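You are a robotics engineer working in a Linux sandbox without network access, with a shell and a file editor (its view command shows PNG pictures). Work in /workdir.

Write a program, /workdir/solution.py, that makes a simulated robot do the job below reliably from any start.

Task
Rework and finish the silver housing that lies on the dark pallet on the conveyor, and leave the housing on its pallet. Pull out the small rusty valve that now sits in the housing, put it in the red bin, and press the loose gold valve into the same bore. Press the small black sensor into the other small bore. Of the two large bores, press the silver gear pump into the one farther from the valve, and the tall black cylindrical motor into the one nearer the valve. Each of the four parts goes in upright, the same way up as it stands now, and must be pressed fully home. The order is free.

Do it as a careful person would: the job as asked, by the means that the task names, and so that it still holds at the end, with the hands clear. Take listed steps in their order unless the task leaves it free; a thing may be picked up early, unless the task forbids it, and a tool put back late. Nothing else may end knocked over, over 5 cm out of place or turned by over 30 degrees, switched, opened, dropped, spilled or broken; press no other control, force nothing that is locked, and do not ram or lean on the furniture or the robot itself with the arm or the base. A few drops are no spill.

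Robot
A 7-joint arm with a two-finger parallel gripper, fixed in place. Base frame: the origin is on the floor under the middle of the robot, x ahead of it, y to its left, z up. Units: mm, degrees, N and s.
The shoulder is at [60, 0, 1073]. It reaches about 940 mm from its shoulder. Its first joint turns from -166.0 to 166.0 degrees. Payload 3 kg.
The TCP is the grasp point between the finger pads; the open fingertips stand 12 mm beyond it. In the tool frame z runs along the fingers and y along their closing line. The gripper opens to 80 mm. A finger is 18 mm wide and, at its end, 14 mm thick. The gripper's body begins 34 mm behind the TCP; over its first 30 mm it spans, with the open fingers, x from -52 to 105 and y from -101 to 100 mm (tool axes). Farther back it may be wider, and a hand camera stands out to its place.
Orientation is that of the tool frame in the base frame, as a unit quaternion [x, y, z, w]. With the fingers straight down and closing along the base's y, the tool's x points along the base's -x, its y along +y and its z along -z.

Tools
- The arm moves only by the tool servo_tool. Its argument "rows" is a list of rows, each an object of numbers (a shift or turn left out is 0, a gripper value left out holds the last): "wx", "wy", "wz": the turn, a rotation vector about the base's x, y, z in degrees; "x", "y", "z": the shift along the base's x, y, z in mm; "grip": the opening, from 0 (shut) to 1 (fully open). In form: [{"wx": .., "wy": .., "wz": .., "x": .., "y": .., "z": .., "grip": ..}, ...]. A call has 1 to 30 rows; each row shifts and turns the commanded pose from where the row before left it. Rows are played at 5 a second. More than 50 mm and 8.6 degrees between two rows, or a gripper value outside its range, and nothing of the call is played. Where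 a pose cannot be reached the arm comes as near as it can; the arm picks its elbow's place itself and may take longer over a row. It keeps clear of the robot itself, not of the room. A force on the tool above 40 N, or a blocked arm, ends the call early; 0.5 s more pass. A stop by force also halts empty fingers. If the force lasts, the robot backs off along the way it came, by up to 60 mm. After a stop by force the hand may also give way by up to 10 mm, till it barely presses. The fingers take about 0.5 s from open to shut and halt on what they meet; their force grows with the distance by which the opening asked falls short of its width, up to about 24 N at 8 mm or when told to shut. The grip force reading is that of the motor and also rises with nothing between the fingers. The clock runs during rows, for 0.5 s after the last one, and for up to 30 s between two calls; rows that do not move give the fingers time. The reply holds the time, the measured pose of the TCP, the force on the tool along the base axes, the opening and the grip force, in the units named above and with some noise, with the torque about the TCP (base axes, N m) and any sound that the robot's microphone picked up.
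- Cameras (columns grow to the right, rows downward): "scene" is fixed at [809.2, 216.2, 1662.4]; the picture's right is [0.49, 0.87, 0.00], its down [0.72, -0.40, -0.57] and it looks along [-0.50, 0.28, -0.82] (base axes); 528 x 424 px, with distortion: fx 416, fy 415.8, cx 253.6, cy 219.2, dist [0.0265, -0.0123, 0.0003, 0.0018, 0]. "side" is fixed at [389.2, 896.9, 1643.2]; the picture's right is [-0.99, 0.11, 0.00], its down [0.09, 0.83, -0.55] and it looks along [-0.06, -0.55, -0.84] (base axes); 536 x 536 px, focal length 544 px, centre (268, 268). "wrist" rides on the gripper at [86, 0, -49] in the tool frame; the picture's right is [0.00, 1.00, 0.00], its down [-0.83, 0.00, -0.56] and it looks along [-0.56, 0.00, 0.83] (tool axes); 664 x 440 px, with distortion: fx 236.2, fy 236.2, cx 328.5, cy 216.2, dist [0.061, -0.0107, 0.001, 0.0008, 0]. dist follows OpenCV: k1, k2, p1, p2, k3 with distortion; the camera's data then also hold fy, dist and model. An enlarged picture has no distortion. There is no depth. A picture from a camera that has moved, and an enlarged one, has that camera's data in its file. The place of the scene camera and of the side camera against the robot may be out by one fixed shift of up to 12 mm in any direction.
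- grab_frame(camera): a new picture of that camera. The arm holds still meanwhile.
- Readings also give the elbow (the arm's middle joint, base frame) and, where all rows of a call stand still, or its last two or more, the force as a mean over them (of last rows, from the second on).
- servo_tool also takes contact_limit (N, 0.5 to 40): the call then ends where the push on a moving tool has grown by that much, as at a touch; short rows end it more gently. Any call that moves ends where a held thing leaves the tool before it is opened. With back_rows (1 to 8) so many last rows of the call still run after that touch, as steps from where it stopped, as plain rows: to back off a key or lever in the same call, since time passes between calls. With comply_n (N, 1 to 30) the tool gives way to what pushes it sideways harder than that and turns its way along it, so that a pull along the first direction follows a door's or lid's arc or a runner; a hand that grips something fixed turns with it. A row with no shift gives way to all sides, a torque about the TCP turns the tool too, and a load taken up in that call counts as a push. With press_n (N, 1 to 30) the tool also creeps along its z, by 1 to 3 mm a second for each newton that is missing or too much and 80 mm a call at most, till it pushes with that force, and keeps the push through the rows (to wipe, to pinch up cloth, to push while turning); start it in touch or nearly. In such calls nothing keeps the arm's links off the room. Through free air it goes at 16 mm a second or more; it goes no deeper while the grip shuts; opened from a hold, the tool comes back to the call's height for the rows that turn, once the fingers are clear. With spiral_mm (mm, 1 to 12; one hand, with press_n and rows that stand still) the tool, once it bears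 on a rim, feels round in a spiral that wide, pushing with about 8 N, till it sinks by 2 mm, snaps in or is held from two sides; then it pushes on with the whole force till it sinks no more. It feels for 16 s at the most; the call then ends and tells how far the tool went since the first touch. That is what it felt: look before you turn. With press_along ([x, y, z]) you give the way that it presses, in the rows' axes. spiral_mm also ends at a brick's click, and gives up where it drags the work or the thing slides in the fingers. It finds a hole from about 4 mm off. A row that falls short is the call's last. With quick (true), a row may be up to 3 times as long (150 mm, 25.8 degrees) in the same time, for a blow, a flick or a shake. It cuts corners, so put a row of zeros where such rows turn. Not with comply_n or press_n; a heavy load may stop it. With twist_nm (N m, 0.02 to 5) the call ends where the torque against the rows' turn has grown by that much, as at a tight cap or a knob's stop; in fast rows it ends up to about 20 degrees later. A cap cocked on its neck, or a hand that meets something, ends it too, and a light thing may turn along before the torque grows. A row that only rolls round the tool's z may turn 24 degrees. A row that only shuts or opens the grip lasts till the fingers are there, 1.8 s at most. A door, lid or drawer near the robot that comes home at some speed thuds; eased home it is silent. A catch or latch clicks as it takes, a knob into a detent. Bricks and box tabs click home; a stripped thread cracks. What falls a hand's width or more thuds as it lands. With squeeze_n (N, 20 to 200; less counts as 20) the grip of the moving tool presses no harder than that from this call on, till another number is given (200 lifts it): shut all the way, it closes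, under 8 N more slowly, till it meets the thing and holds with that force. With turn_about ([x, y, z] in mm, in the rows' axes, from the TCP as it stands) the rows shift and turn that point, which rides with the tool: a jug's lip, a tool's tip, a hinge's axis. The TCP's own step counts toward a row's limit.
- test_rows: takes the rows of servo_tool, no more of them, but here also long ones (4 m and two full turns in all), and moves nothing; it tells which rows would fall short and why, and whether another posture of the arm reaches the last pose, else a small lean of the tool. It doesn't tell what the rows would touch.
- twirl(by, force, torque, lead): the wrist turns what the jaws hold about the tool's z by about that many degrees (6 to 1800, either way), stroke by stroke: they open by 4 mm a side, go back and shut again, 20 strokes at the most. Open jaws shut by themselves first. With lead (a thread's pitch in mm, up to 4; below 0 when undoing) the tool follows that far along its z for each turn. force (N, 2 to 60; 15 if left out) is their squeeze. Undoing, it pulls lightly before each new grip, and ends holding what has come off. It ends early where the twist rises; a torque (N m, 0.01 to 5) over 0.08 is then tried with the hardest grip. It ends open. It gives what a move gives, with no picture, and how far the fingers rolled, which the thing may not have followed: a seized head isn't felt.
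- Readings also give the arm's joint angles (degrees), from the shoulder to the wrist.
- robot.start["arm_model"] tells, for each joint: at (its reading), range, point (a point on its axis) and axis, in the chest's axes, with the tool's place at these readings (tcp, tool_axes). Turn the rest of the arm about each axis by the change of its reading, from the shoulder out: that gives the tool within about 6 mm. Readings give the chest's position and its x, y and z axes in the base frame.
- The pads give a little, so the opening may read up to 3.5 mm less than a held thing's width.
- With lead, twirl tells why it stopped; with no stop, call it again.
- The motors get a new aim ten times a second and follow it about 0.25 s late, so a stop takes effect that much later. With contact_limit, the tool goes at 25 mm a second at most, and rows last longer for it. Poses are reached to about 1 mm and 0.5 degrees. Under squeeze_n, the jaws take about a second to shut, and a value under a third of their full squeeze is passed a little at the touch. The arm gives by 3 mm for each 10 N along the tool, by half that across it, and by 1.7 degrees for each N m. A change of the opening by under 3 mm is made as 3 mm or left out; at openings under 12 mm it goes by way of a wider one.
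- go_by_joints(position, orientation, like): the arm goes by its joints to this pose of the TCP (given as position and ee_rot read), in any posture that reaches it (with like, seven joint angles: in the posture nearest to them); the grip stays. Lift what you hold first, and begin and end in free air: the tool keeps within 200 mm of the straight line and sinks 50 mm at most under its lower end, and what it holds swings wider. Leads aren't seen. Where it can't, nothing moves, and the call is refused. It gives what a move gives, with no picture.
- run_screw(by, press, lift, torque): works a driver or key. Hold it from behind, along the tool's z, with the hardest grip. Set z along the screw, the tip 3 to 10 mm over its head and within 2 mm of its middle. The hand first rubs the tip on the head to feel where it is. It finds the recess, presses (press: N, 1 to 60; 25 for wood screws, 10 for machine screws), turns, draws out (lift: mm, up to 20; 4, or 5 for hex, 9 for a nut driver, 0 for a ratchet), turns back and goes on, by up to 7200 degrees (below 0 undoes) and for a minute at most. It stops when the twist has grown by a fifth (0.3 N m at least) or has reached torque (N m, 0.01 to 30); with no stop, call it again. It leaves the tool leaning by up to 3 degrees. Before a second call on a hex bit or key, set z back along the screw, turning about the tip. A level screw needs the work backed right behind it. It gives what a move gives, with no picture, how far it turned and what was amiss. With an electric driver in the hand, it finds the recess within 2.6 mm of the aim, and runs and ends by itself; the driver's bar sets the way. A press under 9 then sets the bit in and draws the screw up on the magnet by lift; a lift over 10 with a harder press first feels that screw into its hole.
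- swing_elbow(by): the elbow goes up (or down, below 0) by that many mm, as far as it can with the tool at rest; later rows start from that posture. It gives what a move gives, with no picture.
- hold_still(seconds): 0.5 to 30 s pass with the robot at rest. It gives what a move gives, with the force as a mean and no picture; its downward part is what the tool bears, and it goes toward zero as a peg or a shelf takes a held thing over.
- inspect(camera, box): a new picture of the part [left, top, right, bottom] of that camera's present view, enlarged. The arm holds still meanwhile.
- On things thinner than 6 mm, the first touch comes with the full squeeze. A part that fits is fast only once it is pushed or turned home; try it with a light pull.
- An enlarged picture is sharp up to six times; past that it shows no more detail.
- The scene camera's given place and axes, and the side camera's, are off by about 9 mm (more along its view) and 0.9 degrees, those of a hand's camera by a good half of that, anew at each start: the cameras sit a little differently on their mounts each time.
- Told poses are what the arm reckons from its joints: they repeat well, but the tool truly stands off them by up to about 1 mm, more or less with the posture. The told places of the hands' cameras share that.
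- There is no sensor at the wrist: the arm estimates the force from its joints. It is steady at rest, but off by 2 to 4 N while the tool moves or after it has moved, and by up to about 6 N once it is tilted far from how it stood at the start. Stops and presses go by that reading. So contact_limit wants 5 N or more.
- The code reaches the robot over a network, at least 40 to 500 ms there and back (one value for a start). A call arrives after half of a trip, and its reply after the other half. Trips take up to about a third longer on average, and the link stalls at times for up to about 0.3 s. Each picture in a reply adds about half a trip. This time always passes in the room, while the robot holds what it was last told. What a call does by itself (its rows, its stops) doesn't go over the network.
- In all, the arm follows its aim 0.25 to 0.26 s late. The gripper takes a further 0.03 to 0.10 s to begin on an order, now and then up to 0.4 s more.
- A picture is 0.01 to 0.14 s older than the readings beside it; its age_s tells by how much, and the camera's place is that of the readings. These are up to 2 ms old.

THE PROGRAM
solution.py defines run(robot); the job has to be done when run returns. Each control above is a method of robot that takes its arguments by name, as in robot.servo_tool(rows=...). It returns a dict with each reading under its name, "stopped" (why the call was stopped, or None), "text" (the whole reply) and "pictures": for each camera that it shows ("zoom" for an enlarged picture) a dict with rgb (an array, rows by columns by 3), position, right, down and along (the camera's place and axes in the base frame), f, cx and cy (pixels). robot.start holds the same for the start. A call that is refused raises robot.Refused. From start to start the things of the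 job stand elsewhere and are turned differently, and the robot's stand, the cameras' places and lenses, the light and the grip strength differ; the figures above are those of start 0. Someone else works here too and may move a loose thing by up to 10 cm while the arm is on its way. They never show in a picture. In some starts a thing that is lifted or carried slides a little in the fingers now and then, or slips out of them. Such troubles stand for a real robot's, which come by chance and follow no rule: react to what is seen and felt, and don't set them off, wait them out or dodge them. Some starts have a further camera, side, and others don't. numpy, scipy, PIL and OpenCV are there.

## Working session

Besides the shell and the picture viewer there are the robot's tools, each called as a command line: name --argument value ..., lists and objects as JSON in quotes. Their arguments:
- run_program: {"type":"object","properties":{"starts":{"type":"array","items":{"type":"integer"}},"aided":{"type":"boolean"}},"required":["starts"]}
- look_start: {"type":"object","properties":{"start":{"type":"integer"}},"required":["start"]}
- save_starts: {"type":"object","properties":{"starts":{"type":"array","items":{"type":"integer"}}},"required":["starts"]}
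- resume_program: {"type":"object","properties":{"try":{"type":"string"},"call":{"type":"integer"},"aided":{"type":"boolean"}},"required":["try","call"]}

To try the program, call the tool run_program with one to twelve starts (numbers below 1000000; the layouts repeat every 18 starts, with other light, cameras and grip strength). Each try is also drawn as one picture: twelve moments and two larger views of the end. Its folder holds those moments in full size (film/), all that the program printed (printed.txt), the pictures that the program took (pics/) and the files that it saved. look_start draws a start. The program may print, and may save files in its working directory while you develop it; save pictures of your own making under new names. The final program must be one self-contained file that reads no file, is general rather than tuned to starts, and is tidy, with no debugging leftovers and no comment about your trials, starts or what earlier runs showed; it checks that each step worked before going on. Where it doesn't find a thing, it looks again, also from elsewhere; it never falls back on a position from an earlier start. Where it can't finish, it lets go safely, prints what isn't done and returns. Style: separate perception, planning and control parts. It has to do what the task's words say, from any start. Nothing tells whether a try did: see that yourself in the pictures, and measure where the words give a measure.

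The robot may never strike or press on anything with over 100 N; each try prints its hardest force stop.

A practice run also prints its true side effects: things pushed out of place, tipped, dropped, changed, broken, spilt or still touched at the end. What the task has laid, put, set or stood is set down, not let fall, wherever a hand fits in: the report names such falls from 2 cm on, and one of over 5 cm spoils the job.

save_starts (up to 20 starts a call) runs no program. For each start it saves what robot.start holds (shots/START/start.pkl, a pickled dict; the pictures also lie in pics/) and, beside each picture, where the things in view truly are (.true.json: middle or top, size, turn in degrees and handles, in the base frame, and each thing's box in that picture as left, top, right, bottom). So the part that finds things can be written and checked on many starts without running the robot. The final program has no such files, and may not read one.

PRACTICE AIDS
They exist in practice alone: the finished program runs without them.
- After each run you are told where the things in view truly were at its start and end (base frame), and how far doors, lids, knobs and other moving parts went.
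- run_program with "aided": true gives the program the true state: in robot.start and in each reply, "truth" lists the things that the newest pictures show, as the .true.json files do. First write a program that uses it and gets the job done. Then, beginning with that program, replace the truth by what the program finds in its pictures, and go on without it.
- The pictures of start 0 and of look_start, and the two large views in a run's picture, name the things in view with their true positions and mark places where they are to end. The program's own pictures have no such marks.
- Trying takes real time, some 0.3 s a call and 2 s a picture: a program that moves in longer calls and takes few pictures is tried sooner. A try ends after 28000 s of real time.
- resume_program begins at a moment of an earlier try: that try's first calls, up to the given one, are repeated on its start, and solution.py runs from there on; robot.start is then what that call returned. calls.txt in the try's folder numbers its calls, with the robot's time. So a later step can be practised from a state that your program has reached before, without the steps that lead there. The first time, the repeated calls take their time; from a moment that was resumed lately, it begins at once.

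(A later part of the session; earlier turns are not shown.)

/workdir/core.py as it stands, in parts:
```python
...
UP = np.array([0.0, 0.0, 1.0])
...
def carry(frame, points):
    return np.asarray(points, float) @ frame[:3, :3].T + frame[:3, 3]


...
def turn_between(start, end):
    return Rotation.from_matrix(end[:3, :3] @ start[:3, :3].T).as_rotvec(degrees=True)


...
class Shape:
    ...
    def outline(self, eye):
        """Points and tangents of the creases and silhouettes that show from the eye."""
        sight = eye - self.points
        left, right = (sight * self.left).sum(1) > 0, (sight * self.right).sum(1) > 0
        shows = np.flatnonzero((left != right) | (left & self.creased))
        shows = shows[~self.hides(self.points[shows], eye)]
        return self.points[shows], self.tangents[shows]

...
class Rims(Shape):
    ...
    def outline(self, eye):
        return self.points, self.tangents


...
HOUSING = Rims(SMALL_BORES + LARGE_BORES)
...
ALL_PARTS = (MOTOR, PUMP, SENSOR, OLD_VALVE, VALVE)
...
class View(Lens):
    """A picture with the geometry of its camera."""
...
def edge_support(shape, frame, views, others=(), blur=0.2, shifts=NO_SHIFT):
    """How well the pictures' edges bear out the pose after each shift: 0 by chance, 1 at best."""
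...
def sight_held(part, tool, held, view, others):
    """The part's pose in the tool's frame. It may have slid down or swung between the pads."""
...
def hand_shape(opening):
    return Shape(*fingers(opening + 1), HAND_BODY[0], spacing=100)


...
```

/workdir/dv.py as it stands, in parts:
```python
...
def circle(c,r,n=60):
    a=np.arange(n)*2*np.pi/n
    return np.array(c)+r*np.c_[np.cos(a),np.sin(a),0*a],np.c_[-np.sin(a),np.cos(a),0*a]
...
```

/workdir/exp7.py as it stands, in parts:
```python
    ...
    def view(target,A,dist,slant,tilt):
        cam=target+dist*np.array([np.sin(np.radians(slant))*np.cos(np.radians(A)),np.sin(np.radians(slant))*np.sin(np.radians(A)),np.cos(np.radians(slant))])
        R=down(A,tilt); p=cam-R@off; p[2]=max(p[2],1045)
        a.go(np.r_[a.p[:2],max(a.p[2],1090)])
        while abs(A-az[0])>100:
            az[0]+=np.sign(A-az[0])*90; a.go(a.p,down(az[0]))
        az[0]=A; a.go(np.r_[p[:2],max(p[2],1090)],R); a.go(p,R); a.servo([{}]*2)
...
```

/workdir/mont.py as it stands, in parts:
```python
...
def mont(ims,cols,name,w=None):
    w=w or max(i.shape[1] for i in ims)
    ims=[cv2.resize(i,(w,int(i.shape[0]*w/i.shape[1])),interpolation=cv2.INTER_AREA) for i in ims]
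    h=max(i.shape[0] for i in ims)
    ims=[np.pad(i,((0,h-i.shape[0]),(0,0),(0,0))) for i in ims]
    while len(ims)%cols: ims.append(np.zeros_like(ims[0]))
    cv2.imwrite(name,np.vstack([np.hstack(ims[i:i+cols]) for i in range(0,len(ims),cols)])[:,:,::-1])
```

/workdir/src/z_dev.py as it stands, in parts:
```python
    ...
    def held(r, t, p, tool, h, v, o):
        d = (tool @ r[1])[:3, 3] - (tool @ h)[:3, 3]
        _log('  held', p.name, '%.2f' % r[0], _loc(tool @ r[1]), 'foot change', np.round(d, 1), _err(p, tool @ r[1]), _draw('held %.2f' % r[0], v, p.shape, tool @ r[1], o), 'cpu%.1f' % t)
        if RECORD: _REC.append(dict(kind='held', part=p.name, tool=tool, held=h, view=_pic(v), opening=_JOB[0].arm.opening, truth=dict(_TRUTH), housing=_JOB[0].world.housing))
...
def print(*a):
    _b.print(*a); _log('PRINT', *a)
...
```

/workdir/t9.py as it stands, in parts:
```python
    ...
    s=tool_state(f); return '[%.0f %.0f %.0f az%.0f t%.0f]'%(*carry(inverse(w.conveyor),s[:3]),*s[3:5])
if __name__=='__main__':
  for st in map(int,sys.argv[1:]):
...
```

```bash
cd /workdir && cat src/e_job.py src/z_dev.py
```

```text
# ======================================================================================
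# The job
# ======================================================================================

HOME_TOLERANCE = 1.5
TRIES = 5                  # setbacks after which a part is given up
# Where the foot is tried, from the bore's middle, when it catches on the rim.
PECKS = np.vstack([NO_SHIFT, ring(1.8, 0, 6)[[0, 3, 1, 4, 2, 5]], ring(3.5, 0, 8)])


class Job:
    """What looking and working share: the robot, the world and the part in the hand."""

    def __init__(self, robot):
        self.arm = Arm(robot)
        self.cameras = Cameras(robot, self.arm)
        self.world = None
        self.part = self.grasp = None

    def travel(self, goal):
        """Goes up and across to a pose over the goal."""
        load = None if self.part is None else carry(self.grasp.held, self.part.shape.corners)
        for waypoint in route(self.world, self.arm.pose, goal, load):
            self.arm.move(waypoint, 35 if load is None else 22)


class Scout:
    """Moves the hand camera about to keep the world up to date."""

    def __init__(self, job):
        self.job, self.arm, self.cameras = job, job.arm, job.cameras
        self.sightings = []

    @property
    def world(self):
        return self.job.world

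    def spot_housing(self):
        """A rough pose of the housing from any camera. Moves the arm while none shows it."""
        for lookout in (self.arm.pose, *lookouts(self.arm.pose)):
            self.arm.move(lookout)
            views = {name: self.cameras.wide(name) for name in self.cameras.first}
            for height in USUAL_HEIGHTS:
                guesses = [(score, name, guess) for name, view in views.items()
                           for score, guess in spot_housing(view, height)]
                for _, name, guess in sorted(guesses, key=lambda entry: -entry[0])[:3]:
                    view = self.cameras.close_up(carry(guess, HOUSING.corners), 40, name)
                    support, frame = sight_housing(view, guess)
                    if support > SURE:
                        return frame
        raise Setback("the housing is not in sight")

    def find_housing(self):
        """Locates the housing and, by looking at it from several sides, the hand camera."""
        rough = self.spot_housing()
        self.job.world = self.world or World(rough)
        self.world.housing, self.sightings = rough, []
        visited = 0
        while visited < len(poses := calibration_poses(self.world)):
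            self.job.travel(poses[visited])
            visited += 1
            corners = carry(self.world.housing, HOUSING.rim_corners)
            view = self.cameras.close_up(corners, 25 if self.sightings else 70)
            support, frame = sight_housing(view, self.world.housing)
            if support > SURE:
                self.world.housing = self.world.housing if self.sightings else frame
                self.sightings.append((view, view.project(carry(frame, HOUSING.rim_corners))))
        self.calibrate(height_doubt=30)

    def calibrate(self, height_doubt):
        if len(self.sightings) >= 3:
            support, housing, mount = calibrate(self.sightings, self.world.housing,
                                                self.cameras.mount, height_doubt)
            if support > SURE:
                self.world.housing, self.cameras.mount = housing, mount
                return
        self.sightings = []
        raise Setback("the views of the housing do not agree")

    def check_housing(self, others=()):
        """Follows a small shift of the housing. Tells whether it is still seen there."""
        view = self.cameras.close_up(carry(self.world.housing, HOUSING.rim_corners), 12)
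        support, frame = fit_pose(HOUSING, self.world.housing, [view], STANDING,
                                  [*self.world.blockers(but=HOUSING), *others], blur=0.3)
        if support > SURE:
            self.world.housing = frame
        return support > SURE

    def viewpoints(self, part, frame):
        """Poses from which the part would show well: the present one if it will do, then others."""
        def share(tool):
            return self.cameras.lens(tool=tool).share_in_view(part.shape, frame, others)

        others = self.world.blockers(but=part)
        unhidden = 0.55 if frame[2, 3] > self.world.housing[2, 3] + 10 else 0.8
        if share(self.arm.pose) > unhidden:
            yield self.arm.pose
        head = carry(frame, (0, 0, part.height))
        poses = viewing_poses(self.world, head, (0, 45, -45, 90, -90, 135), 170, 25)
        yield from sorted(poses, key=lambda tool: -round(share(tool), 1))

    def sight(self, part, guess):
        """Takes a close look for the part about the guess, from where the hand is."""
        view = self.cameras.close_up(carry(guess, part.shape.corners), 8)
        return sight_standing(part, guess, [view], self.world.blockers(but=part))

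    def examine(self, part, guess, looks):
        """Notes the part's pose if it is seen about the guess, and tells whether it was."""
        for tool in itertools.islice(self.viewpoints(part, guess), looks):
            if gap(tool, self.arm.pose) > 1:
                self.job.travel(tool)
            support, frame = self.sight(part, guess)
            if support > SURE:
                self.world.parts[part] = frame
                return True
        return False

    def overviews(self, sides):
        middle = carry(self.world.conveyor, 40 * UP)
        return viewing_poses(self.world, middle, sides, 290, 20)

    def take_stock(self):
        """Checks that everything is where it was, and searches for what is not."""
        if self.sightings:
            self.job.travel(self.overviews((0, 45, 90))[0])
        if not (self.sightings and self.check_housing()):
            self.find_housing()
        for part, frame in list(self.world.parts.items()):
            if not (part is OLD_VALVE and part in self.world.done or self.examine(part, frame, 2)):
                del self.world.parts[part]
                self.world.done.discard(part)
        for sides in ((0, 90), (-60, 45, 150)):
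            if lost := [part for part in ALL_PARTS if part not in self.world.parts]:
                self.search_pallet(lost, sides)

    def search_pallet(self, lost, sides):
        views = []
        for tool in self.overviews(sides):
            self.job.travel(tool)
            views.append(self.cameras.wide())
        for part in lost:
            for guess in self.guesses(part, views):
                if self.examine(part, guess, 2):
                    break

    def guesses(self, part, views):
        world = self.world
        if part is OLD_VALVE and not world.bores:
            for bore in SMALL_BORES:
                world.assign_bores(bore)
                yield world.seat(bore)
            world.bores = {}
            return
        taken = Obstacles([footprint(other, frame) for other, frame in world.parts.items()]
                          + [slab(world.housing, (-90, 90), (-60, 60), 1)])
        pallet = Obstacles(world.supports()[:1])

        def allowed(points):
            return (pallet.offsets(points)[0][0] < 0) & (taken.offsets(points)[0].min(0) > 5)

        for _, guess in spot_standing(part, views, world.housing[:3, 3], allowed):
            yield guess
        if part in world.bores:
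            yield world.seat(world.bores[part])

    def check_bin(self, guess, others=()):
        view = self.cameras.close_up(carry(guess, BIN.corners), 20)
        support, frame = sight_bin(guess, view, others)
        if support > SURE:
            self.world.bin = frame
        return support > SURE

    def bin_guesses(self):
        """Where to look for the bin: where it was, where a fixed camera sees red, along the line."""
        line = shifted(self.world.conveyor, -TRAY_DEPTH * UP)
        if self.world.bin is not None:
            yield self.world.bin[:3, 3]
        for name in self.cameras.first:
            for guess in spot_bin(self.cameras.wide(name), line[2, 3]):
                along, across, _ = carry(inverse(line), guess[:3, 3])
                if abs(across) < 120:
                    yield carry(line, (along, 0, 0))
        yield from carry(line, block((300, 500, -300, -500), (0,), (0,)))

    def find_bin(self):
        for place in self.bin_guesses():
            for tool in viewing_poses(self.world, place, (0, -45, 45), 270, 15)[:2]:
                self.job.travel(tool)
                if any(map(self.check_bin, spot_bin(self.cameras.wide(), place[2]))):
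                    return
        raise Setback("the red bin is not in sight")


class Fitter:
    """Handles the parts."""

    def __init__(self, job, scout):
        self.job, self.scout, self.arm = job, scout, job.arm

    @property
    def world(self):
        return self.job.world

    def touch(self, part, point, force, depth):
        """Pushes shut fingertips down on this point. Gives the height at which they were stopped."""
        tool = pressing_pose(self.world, part, point, self.arm.pose)
        if tool is None:
            raise Setback("the fingertips have no room to press")
        self.job.travel(tool)
        self.arm.grip(0)
        self.arm.move(shifted(tool, 12 * UP), 20, tolerance=0.8)
        met = self.arm.feel(shifted(tool, -depth * UP), force, 1.5)
        height = self.arm.pose[2, 3] - tip_depth(self.arm.pose)
        self.arm.move(shifted(tool, 20 * UP), 15, tolerance=5)
        self.arm.grip(FULL_OPENING)
        return height if met else -np.inf

    def feel_height(self):
        """Settles the housing's height, which pictures tell least well, by touching an empty rim."""
        bore = self.world.bores[SENSOR]
        rim = carry(self.world.seat(bore), STEM_LENGTH * UP)
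        rise = self.touch(None, rim, TOUCH, 10) - rim[2]
        if abs(rise) < 6:
            self.world.housing = shifted(self.world.housing, rise * UP)
            self.world.parts = {part: shifted(frame, rise * UP)
                                for part, frame in self.world.parts.items()}
            self.scout.calibrate(height_doubt=0.01)

    def choose(self, options, in_hand=False):
        """The first of the moves that the arm itself finds within its reach."""
        for move in itertools.islice(options, 40):
            grasp = move.grasp
            approach = [] if in_hand else [*route(self.world, self.arm.pose, grasp.tool), grasp.tool]
            carried = [shifted(grasp.tool, 60 * UP), shifted(move.release, 60 * UP), move.release]
            if self.arm.can_follow(approach + carried[in_hand:]):
                return move
        raise Setback("no grasp has room and is within reach")

    def aim(self, part, grasp):
        """The grasp, corrected by a look from where the hand is."""
        planned = grasp.tool @ grasp.held
        support, frame = self.scout.sight(part, planned)
        if support < SURE or gap(frame, planned) > 3:
            raise Setback(f"the {part.name} is no longer where it was")
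        self.world.parts[part] = frame
        return replace(grasp, tool=shifted(grasp.tool, frame[:3, 3] - planned[:3, 3]))

    def pick(self, part, grasp):
        self.job.travel(grasp.tool)
        grasp = self.aim(part, grasp)
        top = footprint(part, self.world.parts[part]).top
        self.arm.move(at_height(grasp.tool, top + 12 + tip_depth(grasp.tool)), 25, tolerance=1)
        grasp = self.aim(part, grasp)
        self.arm.grip(grasp.opening)
        if self.arm.feel(grasp.tool, step=4):
            raise Setback(f"the hand met something on its way down to the {part.name}")
        self.arm.move(grasp.tool, 4, tolerance=0.6)
        source = self.world.parts.pop(part)
        self.arm.grip(0)
        self.job.part = part
        self.job.grasp = replace(grasp, held=inverse(self.arm.pose) @ source)
        self.arm.move(shifted(grasp.tool, (STEM_LENGTH + 7) * UP), 8)
        self.check_hold()

    def check_hold(self):
        """Makes sure that the part is in the fingers and measures how it sits there."""
        part, grasp, tool = self.job.part, self.job.grasp, self.arm.pose
        if abs(self.arm.opening - grasp.width) > 7:
            raise Setback(f"the {part.name} is not in the fingers")
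        corners = carry(tool @ grasp.held, part.shape.corners)
        view = self.job.cameras.close_up(np.vstack([corners, corners - 15 * UP]), 3)
        support, held = sight_held(part, tool, grasp.held, view, self.world.blockers())
        self.job.grasp = replace(grasp, tool=tool, held=held if support > SURE else grasp.held)

    def holding_at(self, frame):
        """The tool's pose that puts the held part at this pose."""
        return frame @ inverse(self.job.grasp.held)

    def let_go(self):
        part, grasp = self.job.part, self.job.grasp
        self.world.parts[part] = self.arm.pose @ grasp.held
        self.job.part = None
        self.arm.grip(grasp.opening)
        top = footprint(part, self.world.parts[part]).top
        self.arm.move(at_height(self.arm.pose, top + 12 + tip_depth(self.arm.pose)), 10, tolerance=5)
        self.arm.grip(FULL_OPENING)

    def set_down(self, target):
        """Lowers the held part until it is borne, and lets go."""
        self.job.travel(self.holding_at(target))
        self.check_hold()
        self.arm.move(self.holding_at(shifted(target, 25 * UP)), 15, tolerance=1)
        self.arm.feel(self.holding_at(shifted(target, -4 * UP)), step=2.5)
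        self.let_go()

    def insert(self, target):
        """Finds the bore with the held part's foot and pushes the part in."""
        part = self.job.part
        self.job.travel(self.holding_at(shifted(target, STEM_LENGTH * UP)))
        self.check_hold()
        self.arm.move(self.holding_at(shifted(target, (STEM_LENGTH + 15) * UP)), 15, tolerance=1)
        self.check_hold()
        self.scout.check_housing([(part.shape, self.arm.pose @ self.job.grasp.held)])
        target = shifted(target, self.world.seat(self.world.bores[part])[:3, 3] - target[:3, 3])
        for peck in PECKS:
            seat = shifted(target, peck)
            self.arm.move(self.holding_at(shifted(seat, (STEM_LENGTH + 4) * UP)), 4, tolerance=0.5)
            self.arm.feel(self.holding_at(shifted(seat, -6 * UP)))
            self.check_hold()
            if (self.arm.pose @ self.job.grasp.held)[2, 3] < seat[2, 3] + STEM_LENGTH - 8:
                self.let_go()
                self.world.parts[part] = target
                return
        raise Setback(f"the {part.name} does not enter its bore")

    def press_home(self, part):
        top = carry(self.world.parts[part], part.height * UP)
        home = self.world.seat(self.world.bores[part])[2, 3] + part.height
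        height = self.touch(part, top, PRESS, top[2] - home + 16)
        if not -4 < height - home < HOME_TOLERANCE:
            raise Setback(f"the {part.name} is not home")
        self.world.parts[part] = at_height(self.world.parts[part], home - part.height)

    def fit(self, part):
        if not self.world.in_bore(part):
            move = self.choose(job_moves(self.world, part))
            self.pick(part, move.grasp)
            self.insert(move.target)
        self.press_home(part)

    def discard(self, part):
        move = self.choose(job_moves(self.world, part))
        self.pick(part, move.grasp)
        self.job.travel(self.holding_at(move.target))
        expected = self.world.bin
        if not self.scout.check_bin(expected, [(part.shape, self.arm.pose @ self.job.grasp.held)]):
            self.scout.find_bin()
        self.check_hold()
        self.set_down(self.replan(bin_targets))
        if not self.scout.examine(part, self.world.parts.pop(part), 2):
            raise Setback(f"the {part.name} is not seen in the bin")

    def replan(self, targets):
        """A target for the part as it is held now."""
        part, grasp = self.job.part, replace(self.job.grasp, tool=self.arm.pose)
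        options = moves(self.world, part, [grasp], targets(self.world, part, grasp.tool @ grasp.held),
                        in_hand=True)
        return self.choose(options, in_hand=True).target

    def recover(self):
        """Empties the hand safely and draws it up."""
        if self.job.part is not None and self.arm.opening > 5:
            self.arm.move(shifted(self.arm.pose, 30 * UP), 10, tolerance=10)
            self.set_down(self.replan(pallet_targets))
        self.job.part = None
        self.job.travel(self.arm.pose)
        self.arm.grip(FULL_OPENING)


def waiting_parts(world, setbacks):
    """The parts that can be worked on now, in the order preferred."""
    parts = [part for part in (OLD_VALVE, *NEW_PARTS) if part in world.parts and world.bores
             and part not in world.done and setbacks[part] < TRIES]
    if world.in_bore(OLD_VALVE) and OLD_VALVE not in parts:
        return [part for part in parts if part is not VALVE]
    return parts


def run(robot):
    job = Job(robot)
    scout = Scout(job)
    fitter = Fitter(job, scout)
    setbacks, height_felt, part = Counter(), False, None
    while setbacks[None] < TRIES:
        try:
            part = None
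            fitter.recover() if job.world else None
            scout.take_stock()
            waiting = waiting_parts(job.world, setbacks)
            if not waiting:
                break
            if not height_felt:
                height_felt = True
                fitter.feel_height()
            if OLD_VALVE in waiting:
                scout.find_bin()
            part = next_part(job.world, waiting)
            (fitter.discard if part is OLD_VALVE else fitter.fit)(part)
            job.world.done.add(part)
        except (Setback, robot.Refused) as setback:
            print(f"Setback: {setback}")
            setbacks[part] += 1
    undone = [part.name for part in ALL_PARTS if not job.world or part not in job.world.done]
    print("Not done: " + ", ".join(undone) if undone else "The housing is finished.")


# ---------------- dev tail ----------------
import time as _t, pickle as _pk, builtins as _b, traceback as _tb
_run = run
_LOG = None; _JOB = [None]; _REC = []; _TRUTH = {}
def _log(*a):
    j = _JOB[0]
    _b.print('%6.1f' % (j.arm.reading['time_s'] if j else 0), *a, file=_LOG, flush=True)
def _loc(f):
    w = _JOB[0].world
    if w is None: return np.round(f[:3, 3], 1)
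    g = inverse(w.conveyor) @ f
    return '(%.1f %.1f %.1f|y%.0f l%.1f)' % (*g[:3, 3], yaw_of(g), lean_of(g))
def _tl(f):
    s = tool_state(f); w = _JOB[0].world
    return '[%.1f %.1f %.1f az%.1f t%.1f r%.1f]' % (*(carry(inverse(w.conveyor), s[:3]) if w else s[:3]), *s[3:])
_NAMES = {'rusty valve': 'rusty valve with a torn seal', 'gold valve': 'non-return valve', 'sensor': 'clutch sensor', 'gear pump': 'gear pump', 'motor': 'pump motor'}
def _err(part, f):
    t = _TRUTH.get(_NAMES[part.name])
    if not t: return ''
    return 'err %s tilt %s' % (np.round(carry(f, UP * part.height / 2) - t['centre'], 1), t['tilt'])
def _draw(tag, view, shape, f, others=()):
    im = (255 * (view.rgb / 255) ** .7).astype(np.uint8)
    for q in view.outline(shape, f, others)[1]: cv2.circle(im, tuple(np.round(q * 16).astype(int).tolist()), 14, (255, 0, 255), -1, cv2.LINE_AA, 4)
    cv2.putText(im, tag, (4, 22), 0, .7, (0, 255, 0), 2)
    _draw.n += 1; cv2.imwrite('ov_%03d.jpg' % _draw.n, im[..., ::-1], [1, 80]); return '#%d' % _draw.n
_draw.n = 0
def _pic(v): return dict(rgb=v.rgb, size=v.size, focal=v.focal, centre=v.centre, dist=v.distortion, told=v.told, mount=v.mount)
def _wrap(owner, name, after=None, before=None):
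    f = owner[name] if isinstance(owner, dict) else getattr(owner, name)
    def g(*a, **k):
        if before: before(*a, **k)
        t = _t.process_time(); r = f(*a, **k)
        if after: after(r, _t.process_time() - t, *a, **k)
        return r
    if isinstance(owner, dict): owner[name] = g
    else: setattr(owner, name, g)
def _install(G):
    _wrap(Job, '__init__', lambda r, t, s, *a: _JOB.__setitem__(0, s))
    _wrap(G, 'sight_housing', lambda r, t, v, g: _log('sight_housing %.2f' % r[0], np.round(r[1][:3, 3], 1), round(yaw_of(r[1]), 1), 'cpu%.1f' % t))
    _wrap(G, 'calibrate', lambda r, t, *a: _log('calibrate %.2f' % r[0], np.round(r[1][:3, 3], 1), round(yaw_of(r[1]), 2), np.round(r[2][:3, 3], 1), np.round(turn_between(np.eye(4), r[2]), 2)))
    for n in ('sight_standing', 'sight_lying'):
        if n in G: _wrap(G, n, lambda r, t, p, g, V, o, n=n: _log(' ', n, p.name, '%.2f' % r[0], _loc(r[1]), 'moved %.1f' % gap(g, r[1]), _err(p, r[1]), _draw('%s %.2f' % (p.name, r[0]), V[-1], p.shape, r[1], o), 'cpu%.1f' % t))
    def held(r, t, p, tool, h, v, o):
        d = (tool @ r[1])[:3, 3] - (tool @ h)[:3, 3]
        _log('  held', p.name, '%.2f' % r[0], _loc(tool @ r[1]), 'foot change', np.round(d, 1), _err(p, tool @ r[1]), _draw('held %.2f' % r[0], v, p.shape, tool @ r[1], o), 'cpu%.1f' % t)
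        if RECORD: _REC.append(dict(kind='held', part=p.name, tool=tool, held=h, view=_pic(v), opening=_JOB[0].arm.opening, truth=dict(_TRUTH), housing=_JOB[0].world.housing))
    _wrap(G, 'sight_held', held)
    _wrap(G, 'sight_bin', lambda r, t, g, v, o=(): _log('  bin %.2f' % r[0], _loc(r[1]), _draw('bin %.2f' % r[0], v, BIN, r[1], o)))
    _wrap(G, 'next_part', lambda r, t, *a: _log('NEXT', r.name, 'cpu%.1f' % t))
    _wrap(Scout, 'check_housing', lambda r, t, s, *a: _log('  housing', r, np.round(s.world.housing[:3, 3], 2), round(yaw_of(s.world.housing), 2)))
    _wrap(Fitter, 'choose', lambda r, t, *a, **k: _log('move cost %.1f' % r.cost, _tl(r.grasp.tool), _tl(r.release), 'cpu%.1f' % t))
    _wrap(Fitter, 'touch', lambda r, t, s, p, pt, *a: _log('touch', p and p.name, 'rise %.1f' % (r - pt[2])))
    _wrap(Arm, 'feel', lambda r, t, s, g, *a, **k: _log('  feel', r, _tl(s.pose), 'goal', _tl(g), s.reading['wrist_force'], s.opening))
    _wrap(Arm, 'grip', lambda r, t, s, o: _log('  grip', o, s.opening, _tl(s.pose)) if o == 0 else None)
    _wrap(Arm, 'can_follow', lambda r, t, *a: None if r else _log('  cannot follow'))
    _wrap(Arm, '_play', lambda r, t, s, *a, **k: _log('  !!', _tl(s.pose), [l for l in s.reading['text'].split('\n') if 'reach' in l or 'heard' in l or 'stopped' in l]) if (r and 'contact_limit' not in k) or 'heard' in s.reading['text'] or 'out of reach' in s.reading['text'] else None)
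class _Spy:
    def __init__(s, r): s._r = r; s.start = r.start; s.Refused = r.Refused
    def __getattr__(s, n):
        f = getattr(s._r, n)
        def g(**k):
            r = f(**k)
            if r.get('pictures'): _TRUTH.update({x['name']: x for x in r.get('truth') or []})
            return r
        return g
RECORD = True
def print(*a):
    _b.print(*a); _log('PRINT', *a)
def run(robot):
    global _LOG
    _LOG = open('log.txt', 'w'); np.set_printoptions(suppress=True)
    if not hasattr(_install, 'done'): _install(globals()); _install.done = 1
    try: _run(_Spy(robot))
    except Exception: _log(_tb.format_exc()); raise
    finally:
        if _REC: _pk.dump(_REC, open('rec.pkl', 'wb'))
```

```bash
cd /workdir; ls runs | tail -30; ls runs/010_start1; grep -n "motor\|touch\|PRINT" runs/010_start1/log.txt | cut -c1-220 | tail -40
```

```text
002_start0
003_start1
004_start0
005_start0
006_start0
006_start1
006_start2
006_start3
006_start4
006_start5
007_start10
007_start11
007_start12
007_start13
007_start14
007_start15
007_start16
007_start17
007_start6
007_start7
007_start8
007_start9
008_start5
009_start2
009_start6
010_start0
010_start1
calls.txt
film
film.png
log.txt
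ov_001.jpg
ov_002.jpg
ov_003.jpg
ov_004.jpg
ov_005.jpg
ov_006.jpg
ov_007.jpg
ov_008.jpg
ov_009.jpg
ov_010.jpg
ov_011.jpg
ov_012.jpg
ov_013.jpg
ov_014.jpg
ov_015.jpg
ov_016.jpg
ov_017.jpg
ov_018.jpg
ov_019.jpg
ov_020.jpg
ov_021.jpg
ov_022.jpg
ov_023.jpg
ov_024.jpg
ov_025.jpg
ov_026.jpg
ov_027.jpg
ov_028.jpg
ov_029.jpg
ov_030.jpg
ov_031.jpg
ov_032.jpg
ov_033.jpg
ov_034.jpg
ov_035.jpg
ov_036.jpg
ov_037.jpg
ov_038.jpg
ov_039.jpg
ov_040.jpg
ov_041.jpg
ov_042.jpg
ov_043.jpg
ov_044.jpg
ov_045.jpg
ov_046.jpg
ov_047.jpg
ov_048.jpg
ov_049.jpg
ov_050.jpg
ov_051.jpg
ov_052.jpg
ov_053.jpg
ov_054.jpg
ov_055.jpg
ov_056.jpg
ov_057.jpg
ov_058.jpg
ov_059.jpg
ov_060.jpg
ov_061.jpg
ov_062.jpg
ov_063.jpg
pics
printed.txt
rec.pkl
solution.py
9:  37.2   sight_standing motor 0.77 (-79.3 94.4 0.0|y60 l0.0) moved 1.2 err [-2.8 -2.9  1.1] tilt 0 #1 cpu0.2
16:  53.0 touch None rise -0.4
34: 119.7   sight_standing motor 0.81 (-79.7 94.5 0.0|y60 l0.0) moved 0.5 err [-2.8 -2.4  0.7] tilt 0 #15 cpu0.2
54: 174.4 touch gold valve rise -0.3
56: 178.7   sight_standing motor 0.81 (-79.6 94.3 0.0|y60 l0.0) moved 0.3 err [-2.9 -2.6  0.7] tilt 0 #26 cpu0.2
74: 225.2 touch sensor rise -0.4
76: 231.3   sight_standing motor 0.81 (-79.6 94.4 0.0|y60 l0.0) moved 0.1 err [-2.9 -2.4  0.7] tilt 0 #36 cpu0.2
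94: 279.0 touch gear pump rise -0.3
96: 282.7   sight_standing motor 0.81 (-79.7 94.2 0.0|y60 l0.0) moved 0.3 err [-2.9 -2.1  0.7] tilt 0 #46 cpu0.2
100: 282.7 NEXT motor cpu0.1
102: 287.7   sight_standing motor 0.86 (-78.8 95.0 0.0|y59 l0.0) moved 1.2 err [-1.7 -2.2  0.7] tilt 0 #50 cpu0.2
103: 289.1   sight_standing motor 0.83 (-78.9 95.0 0.0|y60 l0.0) moved 0.1 err [-1.8 -2.2  0.7] tilt 0 #51 cpu0.2
106: 300.5   held motor 0.74 (-80.2 93.9 34.2|y59 l0.4) foot change [ 0.2  0.3 -0.1] err [-2.  -2.  -0.2] tilt 1 #52 cpu0.1
107: 305.5   held motor 0.75 (35.9 17.8 123.7|y60 l0.2) foot change [-0.3 -0.3  0. ] err [-2.3 -1.6  0.3] tilt 0 #53 cpu0.1
108: 307.8   held motor 0.76 (35.8 17.9 64.9|y60 l0.3) foot change [0.2 0.  0. ] err [-2.3 -2.4 -0.5] tilt 0 #54 cpu0.1
111: 317.5   held motor 0.70 (34.8 18.0 21.9|y60 l0.2) foot change [-0.1 -0.3 -0. ] err [-1.8 -1.6 -0.5] tilt 0 #55 cpu0.1
114: 334.1 touch motor rise -inf
115: 334.1 PRINT Setback: the motor is not home
120: 336.5   sight_standing motor 0.78 (34.4 18.2 22.0|y-119 l0.0) moved 0.6 err [-2.  -1.8  0.7] tilt 0 #59 cpu0.2
121: 336.5 NEXT motor cpu0.2
124: 350.0 touch motor rise -0.3
129: 352.4   sight_standing motor 0.78 (34.3 18.3 22.0|y-119 l0.0) moved 0.2 err [-2.1 -1.6  0.7] tilt 0 #63 cpu0.2
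130: 352.4 PRINT The housing is finished.
```

```bash
cd /workdir && sed -n 100,128p runs/010_start1/log.txt | cut -c1-240; tail -32 runs/010_start1/calls.txt | cut -c1-260
```

```text
 282.7 NEXT motor cpu0.1
 282.7 move cost 2.2 [-79.7 94.2 110.4 az225.5 t-20.0 r0.0] [35.0 18.0 132.4 az225.5 t-20.0 r0.0] cpu0.1
 287.7   sight_standing motor 0.86 (-78.8 95.0 0.0|y59 l0.0) moved 1.2 err [-1.7 -2.2  0.7] tilt 0 #50 cpu0.2
 289.1   sight_standing motor 0.83 (-78.9 95.0 0.0|y60 l0.0) moved 0.1 err [-1.8 -2.2  0.7] tilt 0 #51 cpu0.2
 293.6   feel False [-79.0 94.4 109.7 az225.4 t-20.2 r0.1] goal [-78.9 95.0 110.4 az225.5 t-20.0 r0.0] [1.4, 0.9, -1.3] 75.7
 298.5   grip 0 59.8 [-78.8 95.3 110.3 az225.9 t-20.2 r0.2]
 300.5   held motor 0.74 (-80.2 93.9 34.2|y59 l0.4) foot change [ 0.2  0.3 -0.1] err [-2.  -2.  -0.2] tilt 1 #52 cpu0.1
 305.5   held motor 0.75 (35.9 17.8 123.7|y60 l0.2) foot change [-0.3 -0.3  0. ] err [-2.3 -1.6  0.3] tilt 0 #53 cpu0.1
 307.8   held motor 0.76 (35.8 17.9 64.9|y60 l0.3) foot change [0.2 0.  0. ] err [-2.3 -2.4 -0.5] tilt 0 #54 cpu0.1
 307.8   housing True [359.94 642.99 876.17] -44.52
 317.5   feel True [34.8 18.2 132.2 az225.9 t-20.4 r0.1] goal [35.2 18.6 126.4 az225.5 t-20.0 r0.1] [-0.7, -1.3, -5.7] 59.8
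 317.5   held motor 0.70 (34.8 18.0 21.9|y60 l0.2) foot change [-0.1 -0.3 -0. ] err [-1.8 -1.6 -0.5] tilt 0 #55 cpu0.1
 325.3   grip 0 0.0 [35.4 17.7 183.3 az225.5 t0.3 r-0.1]
 330.7   feel False [34.6 18.8 160.9 az225.8 t-0.5 r-0.0] goal [35.0 18.0 145.0 az225.8 t-0.0 r0.0] [-1.4, -2.8, 24.6] 0.0
 334.1 touch motor rise -inf
 334.1 PRINT Setback: the motor is not home
 336.5   housing True [359.86 642.93 876.17] -45.41
 336.5   sight_standing gold valve 0.83 (58.7 -32.8 22.0|y-59 l0.0) moved 0.3 err [-0.3  0.1  0.7] tilt 0 #56 cpu0.2
 336.5   sight_standing sensor 0.77 (1.2 -36.0 22.0|y165 l0.0) moved 0.4 err [ 0.1 -1.2  0.7] tilt 0 #57 cpu0.4
 336.5   sight_standing gear pump 0.48 (-45.4 5.3 22.0|y16 l0.0) moved 0.3 err [-1.2 -1.   0.2] tilt 0 #58 cpu0.9
 336.5   sight_standing motor 0.78 (34.4 18.2 22.0|y-119 l0.0) moved 0.6 err [-2.  -1.8  0.7] tilt 0 #59 cpu0.2
 336.5 NEXT motor cpu0.2
 342.1   grip 0 0.0 [34.8 18.3 180.5 az225.4 t-0.0 r-0.1]
 347.5   feel True [34.4 18.6 160.7 az225.5 t0.2 r0.1] goal [34.4 18.2 145.0 az225.4 t-0.0 r0.0] [-0.7, -2.2, 0.1] 0.0
 350.0 touch motor rise -0.3
 352.4   housing True [359.74 642.96 876.17] -45.4
 352.4   sight_standing gold valve 0.82 (58.7 -32.7 22.0|y-59 l0.0) moved 0.1 err [-0.4  0.2  0.7] tilt 0 #60 cpu0.2
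 352.4   sight_standing sensor 0.77 (1.2 -36.0 22.0|y165 l0.0) moved 0.2 err [-0.1 -1.2  0.7] tilt 0 #61 cpu0.4
 352.4   sight_standing gear pump 0.51 (-45.3 5.3 22.0|y16 l0.0) moved 0.1 err [-1.3 -1.1  0.2] tilt 0 #62 cpu0.8
236 317.6 s inspect
237 318.6 s servo_tool
238 320.6 s servo_tool
239 321.6 s servo_tool
240 322.5 s servo_tool
241 324.1 s servo_tool
242 325.3 s servo_tool
243 326.3 s servo_tool
244 330.7 s servo_tool
245 331.9 s servo_tool
246 332.9 s servo_tool
247 334.1 s servo_tool
248 334.9 s servo_tool
249 336.5 s servo_tool
250 336.6 s inspect
251 336.9 s inspect
252 337.2 s inspect
253 337.8 s inspect
254 338.8 s inspect
255 340.9 s servo_tool
256 342.1 s servo_tool
257 342.9 s servo_tool
258 347.5 s servo_tool
259 348.8 s servo_tool
260 350.0 s servo_tool
261 350.8 s servo_tool
262 352.4 s servo_tool
263 352.5 s inspect
264 352.7 s inspect
265 353.1 s inspect
266 353.7 s inspect
267 354.7 s inspect
```

```bash
cd /workdir && export OMP_NUM_THREADS=1 OPENBLAS_NUM_THREADS=1 && cat mont.py && cat > t10.py <<'EOF'
import sys, pickle, numpy as np, cv2
from core import *
import core
from mont import mont
np.set_printoptions(suppress=True, precision=1)
PARTS={p.name:p for p in ALL_PARTS}
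def mkview(d, blockers=()):
    t=d['told']
    pic=dict(rgb=d['rgb'],f=d['focal'][0],fy=d['focal'][1],cx=d['centre'][0],cy=d['centre'][1],dist=d['dist'],right=t[:3,0],down=t[:3,1],along=t[:3,2],position=t[:3,3])
    return View(pic,d['mount'],blockers)
def draw(view,shape,f,tag='',others=()):
    im=(255*(view.rgb/255)**.7).astype(np.uint8)
    for q in view.outline(shape,f,others)[1]: cv2.circle(im,tuple(np.round(q*16).astype(int).tolist()),14,(255,0,255),-1,cv2.LINE_AA,4)
    cv2.putText(im,tag,(4,22),0,.7,(0,255,0),2); return im
if __name__=='__main__':
    ims=[]
    for run in sys.argv[1:]:
        R=pickle.load(open(f'runs/{run}/rec.pkl','rb')); first={}; n={}
        for r in R:
            p=PARTS[r['part']]; h=first.setdefault(p,r['held']); n[p]=n.get(p,0)+1
            v=mkview(r['view'],[(hand_shape(round(r['opening'])),r['tool'])])
            f=r['tool']@h; o=[(HOUSING,r['housing'])]
            s=[edge_support(p.shape,f,[v],o,b)[0] for b in (.2,.4,.6)]
            sup,h2=sight_held(p,r['tool'],h,v,o)
            print(p.name,np.round(s,2).tolist(),'%.2f'%sup,(r['tool']@h2-f)[:3,3],carry(h2,UP*p.height*.8)-carry(h,UP*p.height*.8),turn_between(h,h2))
            if n[p]==2: ims.append(draw(v,p.shape,f,p.name,o))
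    mont(ims,4,'view/held.png',400)
EOF
python t10.py 010_start0 010_start1
```

```text
import cv2,numpy as np
def mont(ims,cols,name,w=None):
    w=w or max(i.shape[1] for i in ims)
    ims=[cv2.resize(i,(w,int(i.shape[0]*w/i.shape[1])),interpolation=cv2.INTER_AREA) for i in ims]
    h=max(i.shape[0] for i in ims)
    ims=[np.pad(i,((0,h-i.shape[0]),(0,0),(0,0))) for i in ims]
    while len(ims)%cols: ims.append(np.zeros_like(ims[0]))
    cv2.imwrite(name,np.vstack([np.hstack(ims[i:i+cols]) for i in range(0,len(ims),cols)])[:,:,::-1])
rusty valve [0.22, 0.27, 0.27] 0.47 [ 1.5 -0.1 -0.1] [-1.4 -0.4  0.3] [-0.6  0.1 -3.4]
rusty valve [0.29, 0.41, 0.41] 0.53 [ 1.7 -0.1 -0.5] [-1.5 -0.4  0.7] [-0.5 -0.1 -3. ]
rusty valve [0.18, 0.25, 0.32] 0.31 [ 2.3  0.5 -0.2] [-1.5 -0.5  0.5] [-0.6 -1.2 -3.8]
gold valve [0.63, 0.66, 0.64] 0.72 [ 0.9  0.1 -0.8] [-1.4 -0.1  0.8] [-0.   0.8 -0.4]
gold valve [0.61, 0.59, 0.51] 0.74 [ 1.5  0.5 -0.7] [-1.5  0.1  0.8] [-0.  -0.1 -0.1]
gold valve [0.66, 0.66, 0.58] 0.73 [ 0.8  0.2 -0.8] [-1.3 -0.1  0.9] [-0.   0.9 -0.3]
gold valve [0.68, 0.65, 0.5] 0.80 [ 0.2  0.1 -0.5] [-0.3  0.   0.5] [ 0.   0.1 -0.3]
sensor [0.55, 0.57, 0.47] 0.64 [-0.3  0.1  0.1] [-0.5 -0.1  0.2] [-0.9  0.3 -1.5]
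sensor [0.22, 0.27, 0.3] 0.62 [ 1.4 -0.1  0.2] [-1.3  0.4  0.5] [0.6 0.1 1.2]
sensor [0.15, 0.16, 0.2] 0.57 [ 1.5 -0.1  0.7] [-1.6  0.4  0.1] [ 1.1 -0.   2.1]
sensor [0.12, 0.17, 0.24] 0.55 [0.2 0.3 0.5] [-0.3  0.3 -0.4] [ 1.6 -0.1  2.9]
gear pump [0.44, 0.58, 0.58] 0.45 [-0.3 -0.5 -0. ] [-0.1 -0.2  0. ] [-0.   0.6 -0.3]
gear pump [0.13, 0.18, 0.2] 0.42 [1.1 1.  0.1] [ 1.4  0.5 -0.1] [ 0.  -0.   0.1]
gear pump [0.14, 0.18, 0.2] 0.40 [1.3 1.1 0.2] [ 1.4  0.6 -0.2] [-0.   0.2  0.1]
gear pump [0.13, 0.18, 0.19] 0.39 [2.  2.5 0.1] [ 1.4  0.5 -0.1] [ 0.   1.5 -0.1]
motor [0.7, 0.74, 0.78] 0.74 [ 0.1 -0.3  0. ] [ 0.1 -0.3 -0. ] [ 0. -0.  0.]
motor [0.76, 0.78, 0.76] 0.77 [-0.2 -0.4 -0. ] [ 0.2 -0.1  0. ] [0.  0.1 0.1]
motor [0.7, 0.73, 0.74] 0.78 [ 0.2  0.1 -0.5] [-0.2 -0.1  0.5] [-0.   0.   0.1]
motor [0.73, 0.76, 0.75] 0.74 [-0.  -0.1  0. ] [ 0.  -0.1 -0. ] [ 0.   0.  -0.2]
rusty valve [0.28, 0.43, 0.41] 0.58 [ 1.1 -0.2 -0.2] [-0.8 -0.4  0.3] [-0.2 -0.2 -1.2]
rusty valve [0.28, 0.33, 0.32] 0.57 [-2.1 -0.9 -0.1] [-1.6 -0.2  0.4] [-0.1 -1.  -0.8]
rusty valve [0.2, 0.27, 0.34] 0.63 [-1.6 -0.9 -0.1] [-1.6 -0.4  0.4] [-0.2 -0.2 -1.3]
gold valve [0.35, 0.47, 0.48] 0.59 [ 1.5 -0.1 -0.8] [-1.5 -0.5  0.8] [ 0.   0.1 -2.5]
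gold valve [0.38, 0.46, 0.46] 0.67 [ 1.  -0.  -0.7] [-1.5 -0.3  0.7] [-0.   0.9 -1.9]
gold valve [0.45, 0.52, 0.49] 0.65 [ 0.8  0.1 -0.1] [-0.8 -0.2  0.1] [-0.  -0.  -1.8]
gold valve [0.48, 0.51, 0.49] 0.69 [ 1.4  0.1 -0.9] [-1.5 -0.3  0.9] [-0.   0.1 -1.3]
gold valve [0.47, 0.51, 0.48] 0.76 [ 2.5  0.3 -0.8] [-1.7 -0.4  0.9] [ 0.  -1.3 -1.4]
sensor [0.21, 0.31, 0.34] 0.55 [-1.7  1.3 -0.6] [-1.3  0.8  0.6] [-0.  -0.9  1.7]
sensor [0.32, 0.49, 0.45] 0.72 [-0.6  0.6  0.7] [ 0.   0.2 -0.7] [ 0.  -1.2  0.1]
sensor [0.23, 0.27, 0.26] 0.60 [-1.1  0.3  0.1] [ 0.   0.8 -0.1] [-0.  -1.1  1.1]
sensor [0.23, 0.28, 0.35] 0.45 [ 0.2 -1.4 -0.6] [-0.8  0.5  0.6] [0.1 2.8 2.3]
gear pump [0.42, 0.53, 0.54] 0.47 [-0.1 -0.5 -0.6] [-0.8 -0.3  0.6] [-0.   1.   0.6]
gear pump [0.47, 0.55, 0.54] 0.50 [-0.4 -0.5 -0.1] [0.1 0.1 0.1] [0.  0.5 0.1]
gear pump [0.43, 0.54, 0.55] 0.49 [-0.1 -0.1 -0.6] [-0.6  0.   0.6] [0.  0.6 0.8]
gear pump [0.37, 0.49, 0.49] 0.53 [-0.7 -1.  -0.6] [-0.3  0.1  0.6] [ 0.   1.3 -0. ]
motor [0.71, 0.73, 0.72] 0.74 [ 0.2  0.3 -0.1] [-0.   0.1  0.1] [ 0.  -0.2  0. ]
motor [0.71, 0.72, 0.7] 0.74 [-0.1  0.  -0. ] [ 0.5  0.1 -0.2] [-0.1 -0.3 -0.4]
motor [0.74, 0.76, 0.74] 0.76 [ 0.2  0.1 -0.1] [0.1 0.  0.1] [ 0.1 -0.1  0.1]
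motor [0.65, 0.66, 0.65] 0.68 [ 0.  -0.1 -0.1] [ 0.1 -0.   0.1] [0.2 0.  0.4]
```

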